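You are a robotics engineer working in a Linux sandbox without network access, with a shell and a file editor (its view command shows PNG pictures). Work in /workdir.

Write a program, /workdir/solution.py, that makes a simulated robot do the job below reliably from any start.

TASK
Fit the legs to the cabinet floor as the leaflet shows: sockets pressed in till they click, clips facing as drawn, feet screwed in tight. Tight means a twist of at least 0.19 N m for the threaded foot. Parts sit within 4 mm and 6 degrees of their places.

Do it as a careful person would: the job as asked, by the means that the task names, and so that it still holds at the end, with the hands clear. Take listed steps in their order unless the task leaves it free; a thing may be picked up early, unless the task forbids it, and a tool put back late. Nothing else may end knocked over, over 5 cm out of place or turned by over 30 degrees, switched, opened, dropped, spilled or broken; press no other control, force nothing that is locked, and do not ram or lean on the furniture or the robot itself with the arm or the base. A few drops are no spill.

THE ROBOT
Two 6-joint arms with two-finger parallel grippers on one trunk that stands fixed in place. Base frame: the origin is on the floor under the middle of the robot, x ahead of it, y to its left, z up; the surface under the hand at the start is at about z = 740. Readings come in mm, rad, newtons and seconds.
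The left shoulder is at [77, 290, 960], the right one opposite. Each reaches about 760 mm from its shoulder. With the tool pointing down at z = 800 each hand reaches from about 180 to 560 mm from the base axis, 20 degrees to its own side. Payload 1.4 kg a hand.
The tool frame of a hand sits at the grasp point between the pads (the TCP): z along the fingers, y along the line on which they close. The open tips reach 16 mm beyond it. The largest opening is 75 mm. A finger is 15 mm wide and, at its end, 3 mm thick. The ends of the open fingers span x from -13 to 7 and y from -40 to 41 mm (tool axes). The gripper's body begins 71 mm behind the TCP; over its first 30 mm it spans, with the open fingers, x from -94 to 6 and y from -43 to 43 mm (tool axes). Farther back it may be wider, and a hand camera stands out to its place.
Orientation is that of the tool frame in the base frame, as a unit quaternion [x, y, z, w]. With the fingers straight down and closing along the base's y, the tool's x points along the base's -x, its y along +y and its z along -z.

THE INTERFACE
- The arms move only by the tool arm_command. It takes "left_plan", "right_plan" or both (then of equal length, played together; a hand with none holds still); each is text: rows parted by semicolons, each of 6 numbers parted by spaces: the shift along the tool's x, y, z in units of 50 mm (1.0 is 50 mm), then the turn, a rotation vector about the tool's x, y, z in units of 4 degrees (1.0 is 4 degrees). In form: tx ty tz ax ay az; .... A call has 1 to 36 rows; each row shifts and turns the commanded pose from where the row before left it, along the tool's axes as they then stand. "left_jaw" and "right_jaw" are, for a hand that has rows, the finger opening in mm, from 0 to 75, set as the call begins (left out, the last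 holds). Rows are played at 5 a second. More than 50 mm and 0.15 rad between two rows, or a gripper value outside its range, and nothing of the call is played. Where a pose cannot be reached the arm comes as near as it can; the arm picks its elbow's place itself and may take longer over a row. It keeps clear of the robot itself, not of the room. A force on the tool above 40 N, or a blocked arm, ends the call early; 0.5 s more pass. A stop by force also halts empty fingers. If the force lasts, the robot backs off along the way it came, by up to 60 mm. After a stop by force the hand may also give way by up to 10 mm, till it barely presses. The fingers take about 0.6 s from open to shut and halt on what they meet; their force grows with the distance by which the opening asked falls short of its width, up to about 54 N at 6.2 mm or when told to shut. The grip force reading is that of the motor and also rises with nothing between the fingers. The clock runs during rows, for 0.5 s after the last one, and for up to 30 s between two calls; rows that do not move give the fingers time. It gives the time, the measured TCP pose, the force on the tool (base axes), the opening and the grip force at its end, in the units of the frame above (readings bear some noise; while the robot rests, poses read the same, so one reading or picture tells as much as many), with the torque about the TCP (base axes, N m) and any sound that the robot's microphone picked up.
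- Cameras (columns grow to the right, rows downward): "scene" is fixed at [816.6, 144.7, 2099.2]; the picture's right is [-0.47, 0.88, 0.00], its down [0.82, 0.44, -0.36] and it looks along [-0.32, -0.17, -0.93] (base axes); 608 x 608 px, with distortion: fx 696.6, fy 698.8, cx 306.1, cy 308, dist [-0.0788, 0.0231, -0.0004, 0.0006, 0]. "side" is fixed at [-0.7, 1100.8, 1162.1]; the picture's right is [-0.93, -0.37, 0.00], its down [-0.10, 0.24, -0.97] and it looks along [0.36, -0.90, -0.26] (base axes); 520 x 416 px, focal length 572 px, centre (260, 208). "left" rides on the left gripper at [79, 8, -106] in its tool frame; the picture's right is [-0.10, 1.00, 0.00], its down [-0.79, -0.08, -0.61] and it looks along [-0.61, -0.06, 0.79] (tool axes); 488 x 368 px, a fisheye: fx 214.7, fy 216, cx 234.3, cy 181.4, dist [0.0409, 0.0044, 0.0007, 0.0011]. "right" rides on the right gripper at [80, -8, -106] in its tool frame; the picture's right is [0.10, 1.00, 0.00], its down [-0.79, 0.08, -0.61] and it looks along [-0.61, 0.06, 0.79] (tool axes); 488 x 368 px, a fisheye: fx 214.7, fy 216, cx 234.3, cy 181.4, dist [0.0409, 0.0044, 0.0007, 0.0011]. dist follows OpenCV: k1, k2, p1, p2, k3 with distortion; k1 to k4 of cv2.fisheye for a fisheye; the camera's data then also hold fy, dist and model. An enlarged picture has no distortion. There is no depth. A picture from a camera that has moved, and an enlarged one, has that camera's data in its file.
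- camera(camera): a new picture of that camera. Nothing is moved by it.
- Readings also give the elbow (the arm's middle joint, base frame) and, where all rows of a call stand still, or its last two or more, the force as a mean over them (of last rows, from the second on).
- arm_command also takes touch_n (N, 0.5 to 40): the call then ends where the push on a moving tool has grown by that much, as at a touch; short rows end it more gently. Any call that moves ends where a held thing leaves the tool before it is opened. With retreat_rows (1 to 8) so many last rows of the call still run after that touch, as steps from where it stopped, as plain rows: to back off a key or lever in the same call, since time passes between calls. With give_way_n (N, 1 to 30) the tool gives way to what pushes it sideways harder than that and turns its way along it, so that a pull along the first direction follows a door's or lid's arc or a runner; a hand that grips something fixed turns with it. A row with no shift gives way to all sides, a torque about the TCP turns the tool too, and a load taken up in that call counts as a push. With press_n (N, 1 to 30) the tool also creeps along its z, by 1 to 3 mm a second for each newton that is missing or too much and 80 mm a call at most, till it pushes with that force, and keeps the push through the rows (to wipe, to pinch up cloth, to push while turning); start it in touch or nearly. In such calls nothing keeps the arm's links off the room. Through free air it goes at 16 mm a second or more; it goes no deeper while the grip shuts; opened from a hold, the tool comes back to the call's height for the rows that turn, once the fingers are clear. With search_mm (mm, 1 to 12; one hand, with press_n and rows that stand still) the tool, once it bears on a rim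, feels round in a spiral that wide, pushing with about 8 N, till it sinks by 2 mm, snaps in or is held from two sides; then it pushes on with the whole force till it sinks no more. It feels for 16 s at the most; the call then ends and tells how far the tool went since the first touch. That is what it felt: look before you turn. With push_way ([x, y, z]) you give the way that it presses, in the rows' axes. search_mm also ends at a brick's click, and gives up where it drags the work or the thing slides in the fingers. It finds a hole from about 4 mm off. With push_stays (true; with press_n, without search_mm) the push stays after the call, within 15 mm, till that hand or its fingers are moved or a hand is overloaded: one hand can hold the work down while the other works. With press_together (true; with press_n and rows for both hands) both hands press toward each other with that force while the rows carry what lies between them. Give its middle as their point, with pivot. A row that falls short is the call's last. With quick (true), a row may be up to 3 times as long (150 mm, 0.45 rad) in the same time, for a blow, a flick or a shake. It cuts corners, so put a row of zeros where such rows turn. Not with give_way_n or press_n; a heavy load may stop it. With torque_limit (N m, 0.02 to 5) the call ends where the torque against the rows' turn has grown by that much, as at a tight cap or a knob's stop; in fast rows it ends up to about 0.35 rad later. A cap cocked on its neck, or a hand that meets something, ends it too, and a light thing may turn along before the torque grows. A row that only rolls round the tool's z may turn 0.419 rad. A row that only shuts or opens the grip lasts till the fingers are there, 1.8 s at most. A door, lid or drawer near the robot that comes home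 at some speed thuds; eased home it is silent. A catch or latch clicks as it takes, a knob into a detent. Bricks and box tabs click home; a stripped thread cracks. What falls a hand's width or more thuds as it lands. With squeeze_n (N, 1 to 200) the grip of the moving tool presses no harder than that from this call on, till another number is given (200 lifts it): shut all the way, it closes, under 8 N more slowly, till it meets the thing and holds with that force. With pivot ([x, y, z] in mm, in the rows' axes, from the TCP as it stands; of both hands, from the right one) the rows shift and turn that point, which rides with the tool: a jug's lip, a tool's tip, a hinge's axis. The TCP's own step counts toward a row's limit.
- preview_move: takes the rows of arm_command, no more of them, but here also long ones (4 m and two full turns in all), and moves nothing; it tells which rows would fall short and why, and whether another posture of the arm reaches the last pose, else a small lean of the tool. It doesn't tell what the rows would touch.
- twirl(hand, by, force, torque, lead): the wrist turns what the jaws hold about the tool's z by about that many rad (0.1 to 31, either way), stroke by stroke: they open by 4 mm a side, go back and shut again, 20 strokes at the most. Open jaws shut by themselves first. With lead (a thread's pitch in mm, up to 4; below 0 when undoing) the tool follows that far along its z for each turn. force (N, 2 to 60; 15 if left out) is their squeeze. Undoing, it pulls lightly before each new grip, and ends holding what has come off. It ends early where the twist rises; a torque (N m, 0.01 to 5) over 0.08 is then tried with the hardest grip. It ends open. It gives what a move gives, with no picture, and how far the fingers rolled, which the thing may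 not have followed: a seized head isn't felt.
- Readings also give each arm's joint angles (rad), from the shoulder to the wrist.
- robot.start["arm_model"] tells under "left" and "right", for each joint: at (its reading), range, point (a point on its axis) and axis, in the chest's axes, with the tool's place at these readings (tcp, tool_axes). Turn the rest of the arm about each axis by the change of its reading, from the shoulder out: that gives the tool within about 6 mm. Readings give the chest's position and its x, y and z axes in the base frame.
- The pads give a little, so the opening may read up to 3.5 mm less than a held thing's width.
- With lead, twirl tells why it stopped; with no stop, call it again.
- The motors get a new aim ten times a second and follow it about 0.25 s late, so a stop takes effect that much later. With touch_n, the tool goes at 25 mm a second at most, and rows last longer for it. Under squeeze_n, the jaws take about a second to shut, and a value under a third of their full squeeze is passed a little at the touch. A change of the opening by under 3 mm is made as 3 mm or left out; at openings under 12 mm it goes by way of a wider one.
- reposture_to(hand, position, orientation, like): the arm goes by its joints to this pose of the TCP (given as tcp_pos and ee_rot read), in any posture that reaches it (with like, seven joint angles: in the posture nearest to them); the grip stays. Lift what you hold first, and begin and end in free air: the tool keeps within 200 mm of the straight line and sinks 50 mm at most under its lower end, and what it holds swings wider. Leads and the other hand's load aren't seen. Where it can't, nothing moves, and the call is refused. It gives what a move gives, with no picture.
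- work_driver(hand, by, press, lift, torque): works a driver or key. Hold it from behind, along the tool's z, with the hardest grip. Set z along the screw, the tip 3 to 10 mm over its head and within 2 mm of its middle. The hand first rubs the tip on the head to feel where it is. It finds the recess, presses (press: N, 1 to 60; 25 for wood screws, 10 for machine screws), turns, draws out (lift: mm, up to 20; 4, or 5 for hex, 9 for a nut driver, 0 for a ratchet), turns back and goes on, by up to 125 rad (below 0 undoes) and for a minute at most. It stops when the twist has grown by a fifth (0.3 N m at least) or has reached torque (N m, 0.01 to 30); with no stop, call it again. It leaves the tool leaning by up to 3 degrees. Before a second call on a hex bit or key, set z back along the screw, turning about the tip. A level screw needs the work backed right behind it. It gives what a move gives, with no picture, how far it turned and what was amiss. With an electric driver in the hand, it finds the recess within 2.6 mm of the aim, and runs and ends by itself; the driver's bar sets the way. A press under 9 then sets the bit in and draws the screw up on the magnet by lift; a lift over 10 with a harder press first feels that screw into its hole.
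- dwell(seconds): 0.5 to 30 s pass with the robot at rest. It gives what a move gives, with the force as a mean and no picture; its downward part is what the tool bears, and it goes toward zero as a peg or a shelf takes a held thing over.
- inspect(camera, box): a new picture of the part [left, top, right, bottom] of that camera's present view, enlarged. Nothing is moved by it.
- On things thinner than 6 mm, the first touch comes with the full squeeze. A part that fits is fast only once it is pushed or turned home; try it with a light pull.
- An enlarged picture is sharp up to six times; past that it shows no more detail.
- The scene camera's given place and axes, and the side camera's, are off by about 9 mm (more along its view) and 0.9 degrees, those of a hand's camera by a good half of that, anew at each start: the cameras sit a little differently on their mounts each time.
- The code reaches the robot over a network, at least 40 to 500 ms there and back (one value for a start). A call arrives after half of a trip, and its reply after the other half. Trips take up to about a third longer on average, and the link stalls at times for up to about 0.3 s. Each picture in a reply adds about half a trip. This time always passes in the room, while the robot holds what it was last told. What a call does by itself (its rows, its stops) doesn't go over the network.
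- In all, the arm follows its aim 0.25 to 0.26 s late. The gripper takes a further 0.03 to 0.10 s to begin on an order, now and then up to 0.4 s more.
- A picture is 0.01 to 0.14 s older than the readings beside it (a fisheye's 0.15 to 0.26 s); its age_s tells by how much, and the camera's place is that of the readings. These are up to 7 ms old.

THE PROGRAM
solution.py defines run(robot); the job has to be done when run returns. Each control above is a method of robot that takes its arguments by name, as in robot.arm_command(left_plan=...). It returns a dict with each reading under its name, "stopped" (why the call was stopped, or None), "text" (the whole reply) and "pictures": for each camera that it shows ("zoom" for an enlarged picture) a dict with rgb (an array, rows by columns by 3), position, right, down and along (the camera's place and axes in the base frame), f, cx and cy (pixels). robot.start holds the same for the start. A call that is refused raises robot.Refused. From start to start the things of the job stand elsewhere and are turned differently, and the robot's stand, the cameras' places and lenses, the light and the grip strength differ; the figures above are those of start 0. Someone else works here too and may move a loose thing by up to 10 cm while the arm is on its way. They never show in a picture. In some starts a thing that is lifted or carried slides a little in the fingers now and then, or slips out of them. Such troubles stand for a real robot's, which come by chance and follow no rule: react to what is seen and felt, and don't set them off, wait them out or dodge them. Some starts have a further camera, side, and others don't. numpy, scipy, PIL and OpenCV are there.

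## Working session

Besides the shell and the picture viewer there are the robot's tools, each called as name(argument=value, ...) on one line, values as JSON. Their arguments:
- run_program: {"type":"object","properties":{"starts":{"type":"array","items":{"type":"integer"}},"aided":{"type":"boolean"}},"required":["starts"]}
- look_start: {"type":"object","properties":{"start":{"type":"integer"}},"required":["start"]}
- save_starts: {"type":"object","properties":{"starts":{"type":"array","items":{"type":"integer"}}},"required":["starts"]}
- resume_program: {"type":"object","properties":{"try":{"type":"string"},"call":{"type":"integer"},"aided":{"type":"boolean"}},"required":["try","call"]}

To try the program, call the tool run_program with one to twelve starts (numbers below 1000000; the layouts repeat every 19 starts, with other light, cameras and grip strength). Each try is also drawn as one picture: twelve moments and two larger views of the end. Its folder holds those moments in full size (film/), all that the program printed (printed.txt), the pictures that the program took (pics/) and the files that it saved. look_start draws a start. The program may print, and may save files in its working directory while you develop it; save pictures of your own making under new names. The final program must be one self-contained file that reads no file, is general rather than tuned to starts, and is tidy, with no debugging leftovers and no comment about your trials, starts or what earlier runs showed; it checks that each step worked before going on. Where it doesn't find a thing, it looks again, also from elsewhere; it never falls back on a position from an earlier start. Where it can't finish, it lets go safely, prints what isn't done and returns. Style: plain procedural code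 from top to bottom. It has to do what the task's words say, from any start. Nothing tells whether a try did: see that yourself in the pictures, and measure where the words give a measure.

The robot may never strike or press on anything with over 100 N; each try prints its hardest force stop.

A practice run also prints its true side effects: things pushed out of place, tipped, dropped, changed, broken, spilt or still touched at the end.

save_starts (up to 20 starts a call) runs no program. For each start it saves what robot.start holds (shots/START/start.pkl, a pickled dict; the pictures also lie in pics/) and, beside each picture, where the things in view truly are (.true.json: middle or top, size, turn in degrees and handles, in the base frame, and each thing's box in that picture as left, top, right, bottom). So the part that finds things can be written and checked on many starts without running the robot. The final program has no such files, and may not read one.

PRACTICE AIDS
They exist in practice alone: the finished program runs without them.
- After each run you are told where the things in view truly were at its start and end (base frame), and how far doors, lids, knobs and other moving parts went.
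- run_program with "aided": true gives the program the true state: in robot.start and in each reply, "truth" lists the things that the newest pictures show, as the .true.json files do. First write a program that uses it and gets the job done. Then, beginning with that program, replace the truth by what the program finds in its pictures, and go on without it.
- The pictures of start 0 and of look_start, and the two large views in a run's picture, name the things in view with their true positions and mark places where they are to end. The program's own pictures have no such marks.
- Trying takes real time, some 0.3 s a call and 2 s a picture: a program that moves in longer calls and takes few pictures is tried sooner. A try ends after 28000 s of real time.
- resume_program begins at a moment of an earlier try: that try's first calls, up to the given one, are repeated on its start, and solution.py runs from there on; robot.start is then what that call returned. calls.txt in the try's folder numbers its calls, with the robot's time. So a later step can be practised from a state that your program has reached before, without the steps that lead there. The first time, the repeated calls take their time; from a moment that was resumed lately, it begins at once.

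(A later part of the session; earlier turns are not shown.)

```bash
cd /workdir && ls && wc -l src/*
```

```text
an1.py
an10.py
an11.py
an12.py
an13.py
an14.py
an15.py
an16.py
an17.py
an18.py
an19.py
an2.py
an20.py
an21.py
an22.py
an3.py
an4.py
an5.py
an6.py
an7.py
an8.py
an9.py
build.py
cal.pkl
dev.py
exp_common.py
kv.py
mont.py
old_locate.py
pics
runs
shots
solution.py
src
src_old_ctx2
src_old_ctx3
start0
t1.py
t2.py
t3.py
t4.py
t5.py
t6.py
tr.py
v
x1.py
x2.py
x3.py
x4.py
x5.py
x6.py
x7.py
x8.py
x9.py
xcommon.py
   96 src/a_kin.py
   56 src/b_cam.py
    6 src/b_dev.py
  128 src/c_fit.py
   94 src/d_shapes.py
   49 src/e_locate.py
   80 src/f_arm.py
   82 src/g_move.py
   59 src/h_look.py
  139 src/i_find.py
  191 src/j_plan.py
  980 total
```

```bash
cd /workdir && cat src/a_kin.py src/b_cam.py src/b_dev.py
```

```text
import cv2
import numpy as np
from scipy.spatial import ConvexHull
from scipy.spatial.transform import Rotation as Rot

UP = np.array([0.0, 0.0, 1.0])

def frame(R=np.eye(3), p=(0, 0, 0)):
    T = np.zeros(np.broadcast_shapes(np.shape(R)[:-2], np.shape(p)[:-1]) + (4, 4))
    T[..., :3, :3] = R
    T[..., :3, 3] = p
    T[..., 3, 3] = 1
    return T

def turn(v):
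    v = np.array(v, float)
    return Rot.from_rotvec(v.reshape(-1, 3)).as_matrix().reshape(v.shape + (3,))

def turn_of(R):
    return Rot.from_matrix(np.reshape(R, (-1, 3, 3))).as_rotvec().reshape(np.shape(R)[:-1])

def unit(v):
    return v / (np.linalg.norm(v, axis=-1, keepdims=True) + 1e-12)

def moved(T, P):
    P = np.asarray(P, float)
    return P @ np.swapaxes(T[..., :3, :3], -1, -2) + (T[..., None, :3, 3] if P.ndim > 1 else T[..., :3, 3])

def nudge(x):
    return frame(turn(x[..., 3:]), x[..., :3])

def gap(A, B):
    """The nudge, in A's axes, that takes frame A to frame B."""
    D = np.linalg.inv(A) @ B
    return np.concatenate([D[..., :3, 3], turn_of(D[..., :3, :3])], -1)

def raised(T, by):
    return frame(p=np.multiply.outer(by, UP)) @ T

def read_chain(start, hand):
    model = start["arm_model"][hand]
    used = [i for i, a in enumerate(model["axis"]) if np.linalg.norm(a) > 0.5]
    origin = np.round(np.array(start["chest position"], float))
    axis, point = unit(np.array(model["axis"], float)[used]), np.array(model["point"])[used] + origin
    twist = np.zeros((6, 4, 4))
    twist[:, :3, :3] = np.cross(np.eye(3), axis[:, None])
    twist[:, :3, 3] = np.cross(point, axis)
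    axes = Rot.from_matrix(np.array(model["tool_axes"], float).T).as_matrix()
    chain = {"used": used, "at": np.array(model["at"])[used], "range": np.array(model["range"])[used],
             "point": point, "axis": axis, "twist": twist, "tool": frame(axes, np.array(model["tcp"]) + origin)}
    return dict(chain, upright=skeleton(chain, np.zeros(6)))

def skeleton(chain, q):
    """The tool's pose, and the axis of each joint with a point on it."""
    d = (q - chain["at"])[..., None, None]
    links = np.eye(4) + np.sin(d) * chain["twist"] + (1 - np.cos(d)) * (chain["twist"] @ chain["twist"])
    for i in range(1, 6):
        links[..., i, :, :] = links[..., i - 1, :, :] @ links[..., i, :, :]
    axes = (links[..., :3, :3] @ chain["axis"][..., None])[..., 0]
    points = (links[..., :3, :3] @ chain["point"][..., None])[..., 0] + links[..., :3, 3]
    return links[..., 5, :, :] @ chain["tool"], axes, points

def forward(chain, q):
    """The tool's pose and its Jacobian in the base's axes."""
    T, axes, points = skeleton(chain, q)
    return T, np.swapaxes(np.concatenate([np.cross(axes, T[..., None, :3, 3] - points), axes], -1), -1, -2)

def solve_joints(chain, goal):
    """Closed-form joint angles of an arm with a turning base, three parallel hinges and two wrist joints."""
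    T, axes, points = chain["upright"]
    base, shoulder, elbow, hinge = points[:4]
    wrist = np.array([points[5, 0], base[1], points[5, 2]])
    x, y, z = np.moveaxis(moved(goal @ np.linalg.inv(T), wrist) - base, -1, 0)
    heading = np.arctan2(y, x)
    M = turn(np.multiply.outer(-heading, UP)) @ goal[..., :3, :3] @ T[:3, :3].T
    s = np.sign(axes[4, 0])
    slant = np.arctan2(s * M[..., 0, 1], s * M[..., 2, 1]) % (2 * np.pi)
    last, fore, upper = wrist[2] - hinge[2], (hinge - elbow)[[0, 2]], elbow[2] - shoulder[2]
    out = np.hypot(x, y) + base[0] - shoulder[0] - last * np.sin(slant)
    up = z + base[2] - shoulder[2] - last * np.cos(slant)
    length = np.hypot(*fore)
    bend = np.arccos(np.clip((out ** 2 + up ** 2 - upper ** 2 - length ** 2) / (2 * upper * length), -1, 1))
    q2 = np.arctan2(out, up) - np.arctan2(length * np.sin(bend), upper + length * np.cos(bend))
    q3 = bend - np.arctan2(*fore)
    return np.stack([heading * np.sign(axes[0, 2]), q2, q3, slant - q2 - q3, np.arccos(np.clip(M[..., 1, 1], -1, 1)),
                     np.arctan2(s * M[..., 1, 0], -s * M[..., 1, 2])], -1)

def inverse(chain, goal):
    """Joint angles for one pose or many, with the small skews of the true axes worked in."""
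    q = solve_joints(chain, goal)
    better = solve_joints(chain, goal @ np.linalg.inv(skeleton(chain, q)[0]) @ goal)
    return np.where(np.abs(better - q).max(-1, keepdims=True) < 0.05, better, q)

def leeway(chain, q):
    """How far the tightest joint is from its stop, or the elbow from full stretch; below 0 is out of reach."""
    return np.minimum(np.minimum(q - chain["range"][:, 0], chain["range"][:, 1] - q).min(-1), (q[..., 2] - 0.45) / 2)

def view_of(picture):
    R = np.array([picture["right"], picture["down"], picture["along"]], float).T
    f = float(picture["f"])
    return {"rgb": np.asarray(picture["rgb"]), "T": frame(Rot.from_matrix(R).as_matrix(), picture["position"]),
            "f": np.array([f, picture.get("fy") or f], float), "c": np.array([picture["cx"], picture["cy"]], float) - 0.5,
            "model": picture.get("model"), "dist": picture.get("dist")}

def to_pixels(view, P):
    """Points in the camera's own axes -> pixels."""
    x, y, z = P[..., 0], P[..., 1], P[..., 2]
    if view["model"] == "fisheye":
        k = view["dist"]
        r = np.hypot(x, y) + 1e-9
        t = np.arctan2(r, z)
        t2 = t * t
        s = t * (1 + t2 * (k[0] + t2 * (k[1] + t2 * (k[2] + t2 * k[3])))) / r
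        x, y = x * s, y * s
    else:
        z = np.maximum(z, 1.0)
        x, y = x / z, y / z
        if view["dist"] is not None:
            k1, k2, p1, p2, k3 = view["dist"]
            r2 = np.minimum(x * x + y * y, 2.0)
            s = 1 + r2 * (k1 + r2 * (k2 + r2 * k3))
            x, y = x * s + 2 * p1 * x * y + p2 * (r2 + 2 * x * x), y * s + p1 * (r2 + 2 * y * y) + 2 * p2 * x * y
    return np.stack([x, y], -1) * view["f"] + view["c"]

def project(view, P):
    return to_pixels(view, (np.asarray(P, float) - view["T"][:3, 3]) @ view["T"][:3, :3])

def rays(view, uv):
    """Pixels -> unit directions in the base frame."""
    xy = (np.asarray(uv, float) - view["c"]) / view["f"]
    if view["model"] == "fisheye":
        k = view["dist"]
        r = np.linalg.norm(xy, axis=-1, keepdims=True) + 1e-9
        t = r.copy()
        for _ in range(12):
            t2 = t * t
            t = r / (1 + t2 * (k[0] + t2 * (k[1] + t2 * (k[2] + t2 * k[3]))))
        d = np.concatenate([xy / r * np.sin(t), np.cos(t)], -1)
    else:
        d = np.concatenate([xy, np.ones_like(xy[..., :1])], -1)
        for _ in range(8 if view["dist"] is not None else 0):
            d[..., :2] += (uv - to_pixels(view, d)) / view["f"]
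        d /= np.linalg.norm(d, axis=-1, keepdims=True)
    return d @ view["T"][:3, :3].T

def on_level(view, uv, z):
    d, o = rays(view, uv), view["T"][:3, 3]
    return o + d * ((z - o[2]) / np.minimum(d[..., 2:], -1e-3))

def sample(image, uv):
    uv = np.asarray(uv, np.float32)
    return cv2.remap(image, uv[..., 0], uv[..., 1], cv2.INTER_LINEAR, borderMode=cv2.BORDER_REPLICATE)
import pickle, time  #DEV
np.set_printoptions(suppress=True, precision=2, linewidth=200)  #DEV
KEPT = []  #DEV
def keep(view): KEPT.append(view)  #DEV
def show(x): return "(%.1f %.1f %.1f | %.1f %.1f %.1f)" % (*x[:3], *np.degrees(x[3:]))  #DEV
def notes(r): return [l for l in r["text"].split("\n") if not l.startswith(("left_", "right_", "clock", "chest")) and "joints allow" not in l and not l.startswith(("stops so", "stopped in"))]  #DEV
```

```bash
cd /workdir && cat src/c_fit.py src/d_shapes.py src/e_locate.py
```

```text
BLUE, GREY, ORANGE, DARK = range(4)

def layers(view):
    """Images in which the floor, the board, a clip and a black part stand above what lies round them."""
    if "layers" not in view:
        v = np.log(cv2.GaussianBlur(view["rgb"].astype(np.float32), (0, 0), 0.6) + 60)
        view["layers"] = np.dstack([v[..., 2], v[..., 1], v[..., 0] - 0.7 * v[..., 1] - 0.3 * v[..., 2], 1.2 * v[..., 2] - 2.2 * v[..., 0]])
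    return view["layers"]

def in_sight(view, uv, margin=3):
    h, w = view["rgb"].shape[:2]
    ok = (uv[..., 0] > margin) & (uv[..., 0] < w - 1 - margin) & (uv[..., 1] > margin) & (uv[..., 1] < h - 1 - margin)
    if view["model"] == "fisheye":
        ok &= np.linalg.norm((uv - view["c"]) / view["f"], axis=-1) < 1.13
    if "hidden" in view:
        ij = np.clip(np.round(uv), 0, [w - 1, h - 1]).astype(int)
        ok &= view["hidden"][ij[..., 1], ij[..., 0]] == 0
    return ok

def hull_order(V, eye):
    """Indices of a convex piece's corners that form its outline as seen from eye."""
    d = V - eye
    z = unit(unit(d).mean(0))
    x = unit(np.cross(z, np.eye(3)[np.abs(z).argmin()]))
    flat = np.stack([d @ x, d @ np.cross(z, x)], 1) / np.maximum(d @ z, 1e-3)[:, None]
    return cv2.convexHull((1000 * flat).astype(np.float32), returnPoints=False)[:, 0]

def sight_planes(V, eye):
    """Outline corners of a convex piece, and the outward normals of the planes from eye through its outline."""
    ring = V[hull_order(V, eye)]
    n = unit(np.cross(ring - eye, np.roll(ring, -1, 0) - eye))
    return ring, n * -np.sign(n @ (V.mean(0) - eye))[:, None]

def outline(pieces, eye, layer, step=1.5):
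    """Edge points of the silhouette of several convex pieces: places, outward ways, layers."""
    cones = [sight_planes(V, eye) for V in pieces]
    points, ways = [], []
    for i, (ring, n) in enumerate(cones):
        side = np.roll(ring, -1, 0) - ring
        seen = np.linalg.norm(np.cross(side, unit(ring - eye)), axis=1) + 1e-9
        ends = np.cumsum(seen)
        at = np.arange(step / 2, ends[-1], step)
        k = np.searchsorted(ends, at)
        P = ring[k] + side[k] * (1 - (ends[k] - at) / seen[k])[:, None]
        free = np.ones(len(P), bool)
        for j, (_, m) in enumerate(cones):
            if j != i:
                free &= ((P + 0.6 * n[k] - eye) @ m.T).max(1) > 0
        points.append(P[free])
        ways.append(n[k][free])
    P = np.vstack(points)
    return P, np.vstack(ways), np.full(len(P), layer)

def paint(view, pieces, T=np.eye(4), grow=0):
    """Mask of the pixels that convex pieces cover."""
    mask = np.zeros(view["rgb"].shape[:2], np.uint8)
    for V in pieces:
        V = moved(T, V)
        if view["model"] != "fisheye" and ((V - view["T"][:3, 3]) @ view["T"][:3, 2]).max() < 5:
            continue
        ring = V[hull_order(V, view["T"][:3, 3])]
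        t = np.arange(12 if len(ring) < 12 else 3)[None, :, None] / (12 if len(ring) < 12 else 3)
        P = ring[:, None] + t * (np.roll(ring, -1, 0) - ring)[:, None]
        uv = np.clip(project(view, P.reshape(-1, 3)), -8000, 8000)
        cv2.fillPoly(mask, [np.round(8 * uv).astype(np.int32)], 1, shift=3)
    return cv2.dilate(mask, cv2.getStructuringElement(cv2.MORPH_ELLIPSE, (2 * grow + 1,) * 2)) if grow else mask

def edge_pixels(view, P, way):
    """Pixels of edge points, the edges' normals in the picture, and pixels along these per mm of the points."""
    uv = project(view, P)
    G = np.stack([project(view, P + e) - uv for e in 0.01 * np.eye(3)], 2) / 0.01
    t = np.einsum("nij,nj->ni", G, np.cross(way, P - view["T"][:3, 3]))
    n = unit(np.stack([t[:, 1], -t[:, 0]], 1))
    n *= np.sign(np.einsum("ni,nij,nj->n", n, G, way))[:, None]
    return uv, n, np.einsum("ni,nij->nj", n, G)

def find_drops(image, layer, uv, n, reach, least):
    """Along each normal, the offset and height of the best step down within reach."""
    steps = np.arange(-reach - 1.5, reach + 1.51, 0.5)
    t = np.stack([n[:, 1], -n[:, 0]], 1)
    at = uv[:, None] + steps[None, :, None] * n[:, None]
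    rows = np.arange(len(uv))
    line = sum(sample(image, at + k * t[:, None])[rows, :, layer] for k in (-1, 0, 1)) / 3
    drop = line[:, :-4] - line[:, 4:]
    a, b, c = drop[:, :-2], drop[:, 1:-1], drop[:, 2:]
    merit = np.where((b >= a) & (b > c) & (b > least), np.abs(b) ** 0.7, 0) / (1 + (steps[3:-3] / reach) ** 2)
    i = merit.argmax(1)
    sign = np.where(layer == DARK, -1, 1)[:, None]
    near = sign * np.exp(sign * line[rows[:, None], i[:, None] + np.arange(7)])
    slope = np.maximum(near[:, :-1] - near[:, 1:], 0) ** 2 + 1e-12
    offset = steps[i + 3] + slope @ np.linspace(-1.25, 1.25, 6) / slope.sum(1)
    return offset, np.where(merit[rows, i] > 0, b[rows, i], 0)

def fit_edges(views, edges_of, place, doubt, reaches, x=None):
    """Fits the pose place(x) of a shape to the pictures, with x drawn toward 0 by its doubt.

    edges_of(eye) gives the shape's edges in its own frame; reaches are the search widths in pixels of each round.
    Gives x, the number of edge points matched, the number in sight, and the information matrix of x.
    """
    doubt = np.asarray(doubt, float)
    x = np.zeros(len(doubt)) if x is None else np.array(x, float)
    prior = np.diag(1 / doubt ** 2)
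    for reach in reaches:
        T = place(x)
        slopes = [(place(x + e) - T) / e.sum() for e in np.diag(1e-3 * doubt)]
        found = []
        for view in views:
            P, way, layer = edges_of(moved(np.linalg.inv(T), view["T"][:3, 3]))
            uv, n, G = edge_pixels(view, moved(T, P), way @ T[:3, :3].T)
            ok = in_sight(view, uv)
            if ok.any():
                offset, height = find_drops(layers(view), layer[ok], uv[ok], n[ok], reach, 0.06)
                J = np.stack([np.sum(G[ok] * moved(S, P[ok]), 1) for S in slopes], 1)
                found.append(np.column_stack([offset, height, J]))
                view["fit"] = (uv[ok], n[ok], offset, height)  #DEV
        if not found:
            return x, 0, 0, prior
        found = np.vstack(found)
        offset, height, J = found[:, 0], found[:, 1], found[:, 2:]
        scale = max(0.45 * reach, 0.9)
        d = np.zeros(len(x))
        for s in (2 * scale, 1.4 * scale, scale, scale):
            w = np.minimum(height / 0.2, 1) * np.maximum(0, 1 - ((offset - J @ d) / s) ** 2) ** 2 / scale ** 2
            H = J.T @ (J * w[:, None]) + prior
            d = np.linalg.solve(H, J.T @ (w * offset) - prior @ x)
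        x = x + d
    return x, int(np.sum((height > 0) & (np.abs(offset - J @ d) < scale))), len(offset), H

TABLE_Z, BOARD_Z, FLOOR_Z = 740.0, 752.0, 770.0
FLOOR_X, FLOOR_Y, GREEN = 132.0, 210.0, 18.0
BOARD = (-175.0, 144.5, -440.0, 440.0)
HOLE_X, HOLE_Y, HOLE_R = 85.0, 160.0, 17.5
HOLES = [(HOLE_X, HOLE_Y), (HOLE_X, -HOLE_Y), (-HOLE_X, HOLE_Y), (-HOLE_X, -HOLE_Y)]

def drum(r, z0, z1, n=32, top=None):
    t = np.arange(n) * 2 * np.pi / n
    return np.array([(s * np.cos(a), s * np.sin(a), z) for z, s in ((z0, r), (z1, top or r)) for a in t])

def block(x0, x1, y0, y1, z0, z1):
    return np.array([(x, y, z) for x in (x0, x1) for y in (y0, y1) for z in (z0, z1)], float)

def ring_piece(a0, a1):
    return np.array([(r * np.cos(a), r * np.sin(a), z) for a in np.radians([a0, a1]) for r in (16.6, 20.2) for z in (0, 14)])

# A part's frame lies at the middle of its underside, with z along its axis; a clip's plate faces its x.
SHAPES = {"socket": [drum(17, 0, 11), drum(28, 11, 14.5), drum(21.2, 14.5, 41, top=20.3)],
          "tube": [drum(16, 0, 105)],
          "foot": [drum(11, 0, 31), drum(27.7, 31, 44)],
          "clip": [ring_piece(a, a + 18.1) for a in np.arange(14) * 18.1 - 126.7]
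                  + [block(18, 30, -6.5, 6.5, 0, 14), block(29.5, 34, -22, 22, 0, 14)]}
HEIGHT = {kind: max(V[:, 2].max() for V in pieces) for kind, pieces in SHAPES.items()}
MIDDLE = {kind: np.array([7.0 * (kind == "clip"), 0, HEIGHT[kind] / 2]) for kind in SHAPES}
# The turns in degrees, about the part's x or y, in which it can rest on a level top.
RESTS = {"socket": [(0, 0), (0, 45), (0, 106), (0, 180)], "tube": [(0, 0), (0, 90)], "foot": [(0, 0), (0, 62), (0, 180)],
         "clip": [(0, 0), (0, 90), (90, 0), (0, -90)]}
FINGER = [(14, -5.7, 6.5, 2.4), (-16, -29, 10, 5.5), (-54, -50, 12, 25)]
SHELF = block(-80, 160, -430, 430, 790, 850)
# What stands round the floor: the leaflet, the rag, the cloth, the back wall and the board's holders.
FIXTURES = ([np.array([(x, y, z) for y in (-135, 305) for x, z in ((168, 740), (375, 1005), (440, 740))], float),
             block(165, 350, -430, -165, 740, 805), block(-200, 200, -760, -465, 740, 760), block(470, 500, -900, 460, 740, 1150)]
            + [drum(r, BOARD_Z, BOARD_Z + h, 12) + [x, side * y, 0] for side in (-1, 1)
               for x, y, r, h in ((43, 262, 22, 10), (109, 262, 22, 10), (37, 345, 18, 22), (120, 345, 18, 22))])

def ground(x, y):
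    """The height of the top that lies at x, y."""
    on_board = (x > BOARD[0]) & (x < BOARD[1]) & (y > BOARD[2]) & (y < BOARD[3])
    return np.where((np.abs(x) < FLOOR_X) & (np.abs(y) < FLOOR_Y), FLOOR_Z, np.where(on_board, BOARD_Z, TABLE_Z))

def resting(kind, rest, heading=0.0, x=0.0, y=0.0, z=None):
    """The pose of a part that rests in this way with its middle over x, y."""
    R = turn(heading * UP) @ turn(np.radians([*rest, 0]))
    low = (np.vstack(SHAPES[kind]) @ R[2]).min()
    return frame(R, np.r_[[x, y] - R[:2] @ MIDDLE[kind], (ground(x, y) if z is None else z) - low])

def middle(part):
    return moved(part["T"], MIDDLE[part["kind"]])

def faces(V):
    """The planes that bound a convex piece, as rows of an outward normal and an offset."""
    return np.unique(np.round(ConvexHull(V).equations, 5), axis=0)

FACES = {kind: [faces(V) for V in pieces] for kind, pieces in SHAPES.items()}

def outside_by(kind, P):
    """About how far points in a part's frame lie outside it; below 0 is inside."""
    return np.min([(P @ F[:, :3].T + F[:, 3]).max(-1) for F in FACES[kind]], 0)

def finger_pieces(opening):
    """Both fingers in the tool frame, from sections of (z, back x, front x, thickness)."""
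    rings = [[(x, opening / 2 + y, z) for x in (back, front) for y in (0, thick)] for z, back, front, thick in FINGER]
    return [np.array(a + b) * [1, side, 1] for side in (-1, 1) for a, b in zip(rings, rings[1:])]

def jaw_pieces(opening):
    return finger_pieces(opening) + [block(-70, 12, side * opening / 2, side * (opening / 2 + 26), -68, -54) for side in (-1, 1)]

PALM = [block(-70, 11, -43, 43, -68, -58), block(-94, 6, -43, 43, -101, -68), drum(32, -200, -90, 12) - [44, 0, 0]]
CAMERA = [block(74, 100, -22, 22, -130, -102), block(0, 85, -12, 12, -122, -110)]

def bench_edges(eye, open_holes):
    """Edges of the floor and its board that eye can see, in the floor's frame: places, outward ways, layers."""
    parts = []
    def line(a, b, z, way, layer, step):
        n = int(np.hypot(b[0] - a[0], b[1] - a[1]) / step)
        P = np.linspace([*a, z], [*b, z], n + 2)[1:-1]
        parts.append(np.column_stack([P, np.tile([*way, 0, layer], (n, 1))]))
    white = FLOOR_Y - GREEN
    for s in (-1, 1):
        line((s * FLOOR_X, -FLOOR_Y), (s * FLOOR_X, white), FLOOR_Z, (s, 0), BLUE, 5)
    line((-FLOOR_X, -FLOOR_Y), (FLOOR_X, -FLOOR_Y), FLOOR_Z, (0, -1), BLUE, 4)
    line((-FLOOR_X, white), (FLOOR_X, white), FLOOR_Z, (0, 1), BLUE, 4)
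    x0, x1, y0, y1 = BOARD
    for a, b, way in (((x0, y0), (x0, y1), (-1, 0)), ((x1, y0), (x1, y1), (1, 0)),
                      ((x0, y0), (x1, y0), (0, -1)), ((x0, y1), (x1, y1), (0, 1))):
        line(a, b, BOARD_Z, way, GREY, 6)
    for x, y in open_holes:
        way = drum(1, 0, 0, 24)[:24]
        parts.append(np.column_stack([HOLE_R * way + [x, y, FLOOR_Z], -way, np.full(24, BLUE)]))
    E = np.vstack(parts)
    through = E[:, :2] + (eye[:2] - E[:, :2]) * (FLOOR_Z + 2 - BOARD_Z) / (eye[2] - BOARD_Z)
    E = E[(E[:, 2] > BOARD_Z) | np.any(np.abs(through) > [FLOOR_X + 2, FLOOR_Y + 2], 1)]
    return E[:, :3], E[:, 3:6], E[:, 6].astype(int)

def find_floor(view):
    """The frame that takes the base's coordinates to the floor's, roughly, from the white panel and its green edge."""
    step = 4.0
    x, y = np.meshgrid(np.arange(0, 900, step), np.arange(-650, 650, step), indexing="ij")
    rgb = np.log(sample(view["rgb"], project(view, np.dstack([x, y, np.full(x.shape, FLOOR_Z)]))).astype(np.float32) + 40)
    white, green = rgb[..., 2], np.clip(rgb[..., 1] - rgb[..., 0], -0.1, 0.3)
    u, v = np.meshgrid(*[step * np.arange(-70, 71)] * 2, indexing="ij")
    best = (-np.inf,)
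    for yaw in np.radians(np.arange(-30, 31, 1.5)):
        a, b = np.abs(u * np.cos(yaw) + v * np.sin(yaw)), v * np.cos(yaw) - u * np.sin(yaw)
        out = np.maximum(a - FLOOR_X, np.maximum(b - FLOOR_Y + GREEN, -b - FLOOR_Y))
        inside, outside = (out < 0) & (out > -16), (out > 0) & (out < 16)
        stripe = (a < FLOOR_X) & (b > FLOOR_Y - GREEN) & (b < FLOOR_Y)
        merit = (cv2.filter2D(white, -1, inside / inside.sum() - outside / outside.sum())
                 + cv2.filter2D(green, -1, stripe / stripe.sum() - inside / inside.sum()))
        i = merit.argmax()
        best = max(best, (merit.flat[i], yaw, x.flat[i], y.flat[i]))
    return np.linalg.inv(frame(turn(best[1] * UP), [best[2], best[3], 0]))

def locate(view, open_holes, doubt, sweep=0.0, about=np.eye(4)):
    """Corrects a camera's pose by the floor's and the board's edges in its picture.

    The doubt is that of a nudge of the frame `about` that rides with the camera; sweep is a turn to search over.
    Gives the edge points matched, those in sight and the nudge's information matrix.
    """
    pivot = view["T"] @ about
    edges = bench_edges(view["T"][:3, 3], open_holes)
    place = lambda x: pivot @ np.linalg.inv(pivot @ nudge(x))
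    starts = [np.zeros(6)]
    if sweep:
        P, way, layer = (e[::2] for e in edges)
        uv, n, _ = edge_pixels(view, P, way)
        step = 4 / view["f"][0]
        across = np.arange(-sweep, sweep + 1e-6, step)
        turns = np.array([(a, b, c) for a in across for b in across for c in np.linspace(-0.6, 0.6, 5) * sweep])
        uv = to_pixels(view, moved(np.linalg.inv(view["T"]), P) @ turn(turns))
        drop = (sample(layers(view), uv - 4 * n) - sample(layers(view), uv + 4 * n))[:, np.arange(len(P)), layer]
        merit = np.sum(np.clip(drop, -0.3, 0.3) * in_sight(view, uv), 1)
        for _ in range(5):
            best = turns[merit.argmax()]
            starts.append(gap(pivot, view["T"] @ frame(turn(best)) @ about))
            merit[np.linalg.norm(turns - best, axis=1) < 2.5 * step] = -1e9
    ways = [(14, 10, 8, 6, 4, 3, 2, 2)] if sweep else [(9, 6, 4, 3, 2, 2), (4, 3, 2, 2)]
    x, matched, seen, H = max((fit_edges([view], lambda eye: edges, place, doubt, reaches, x) for x in starts for reaches in ways),
                              key=lambda fit: fit[1])
    fit_edges([view], lambda eye: edges, place, doubt, (2,), x)  #DEV
    view["T"] = pivot @ nudge(x) @ np.linalg.inv(about)
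    return matched, seen, H - np.diag(1 / np.asarray(doubt) ** 2)
```

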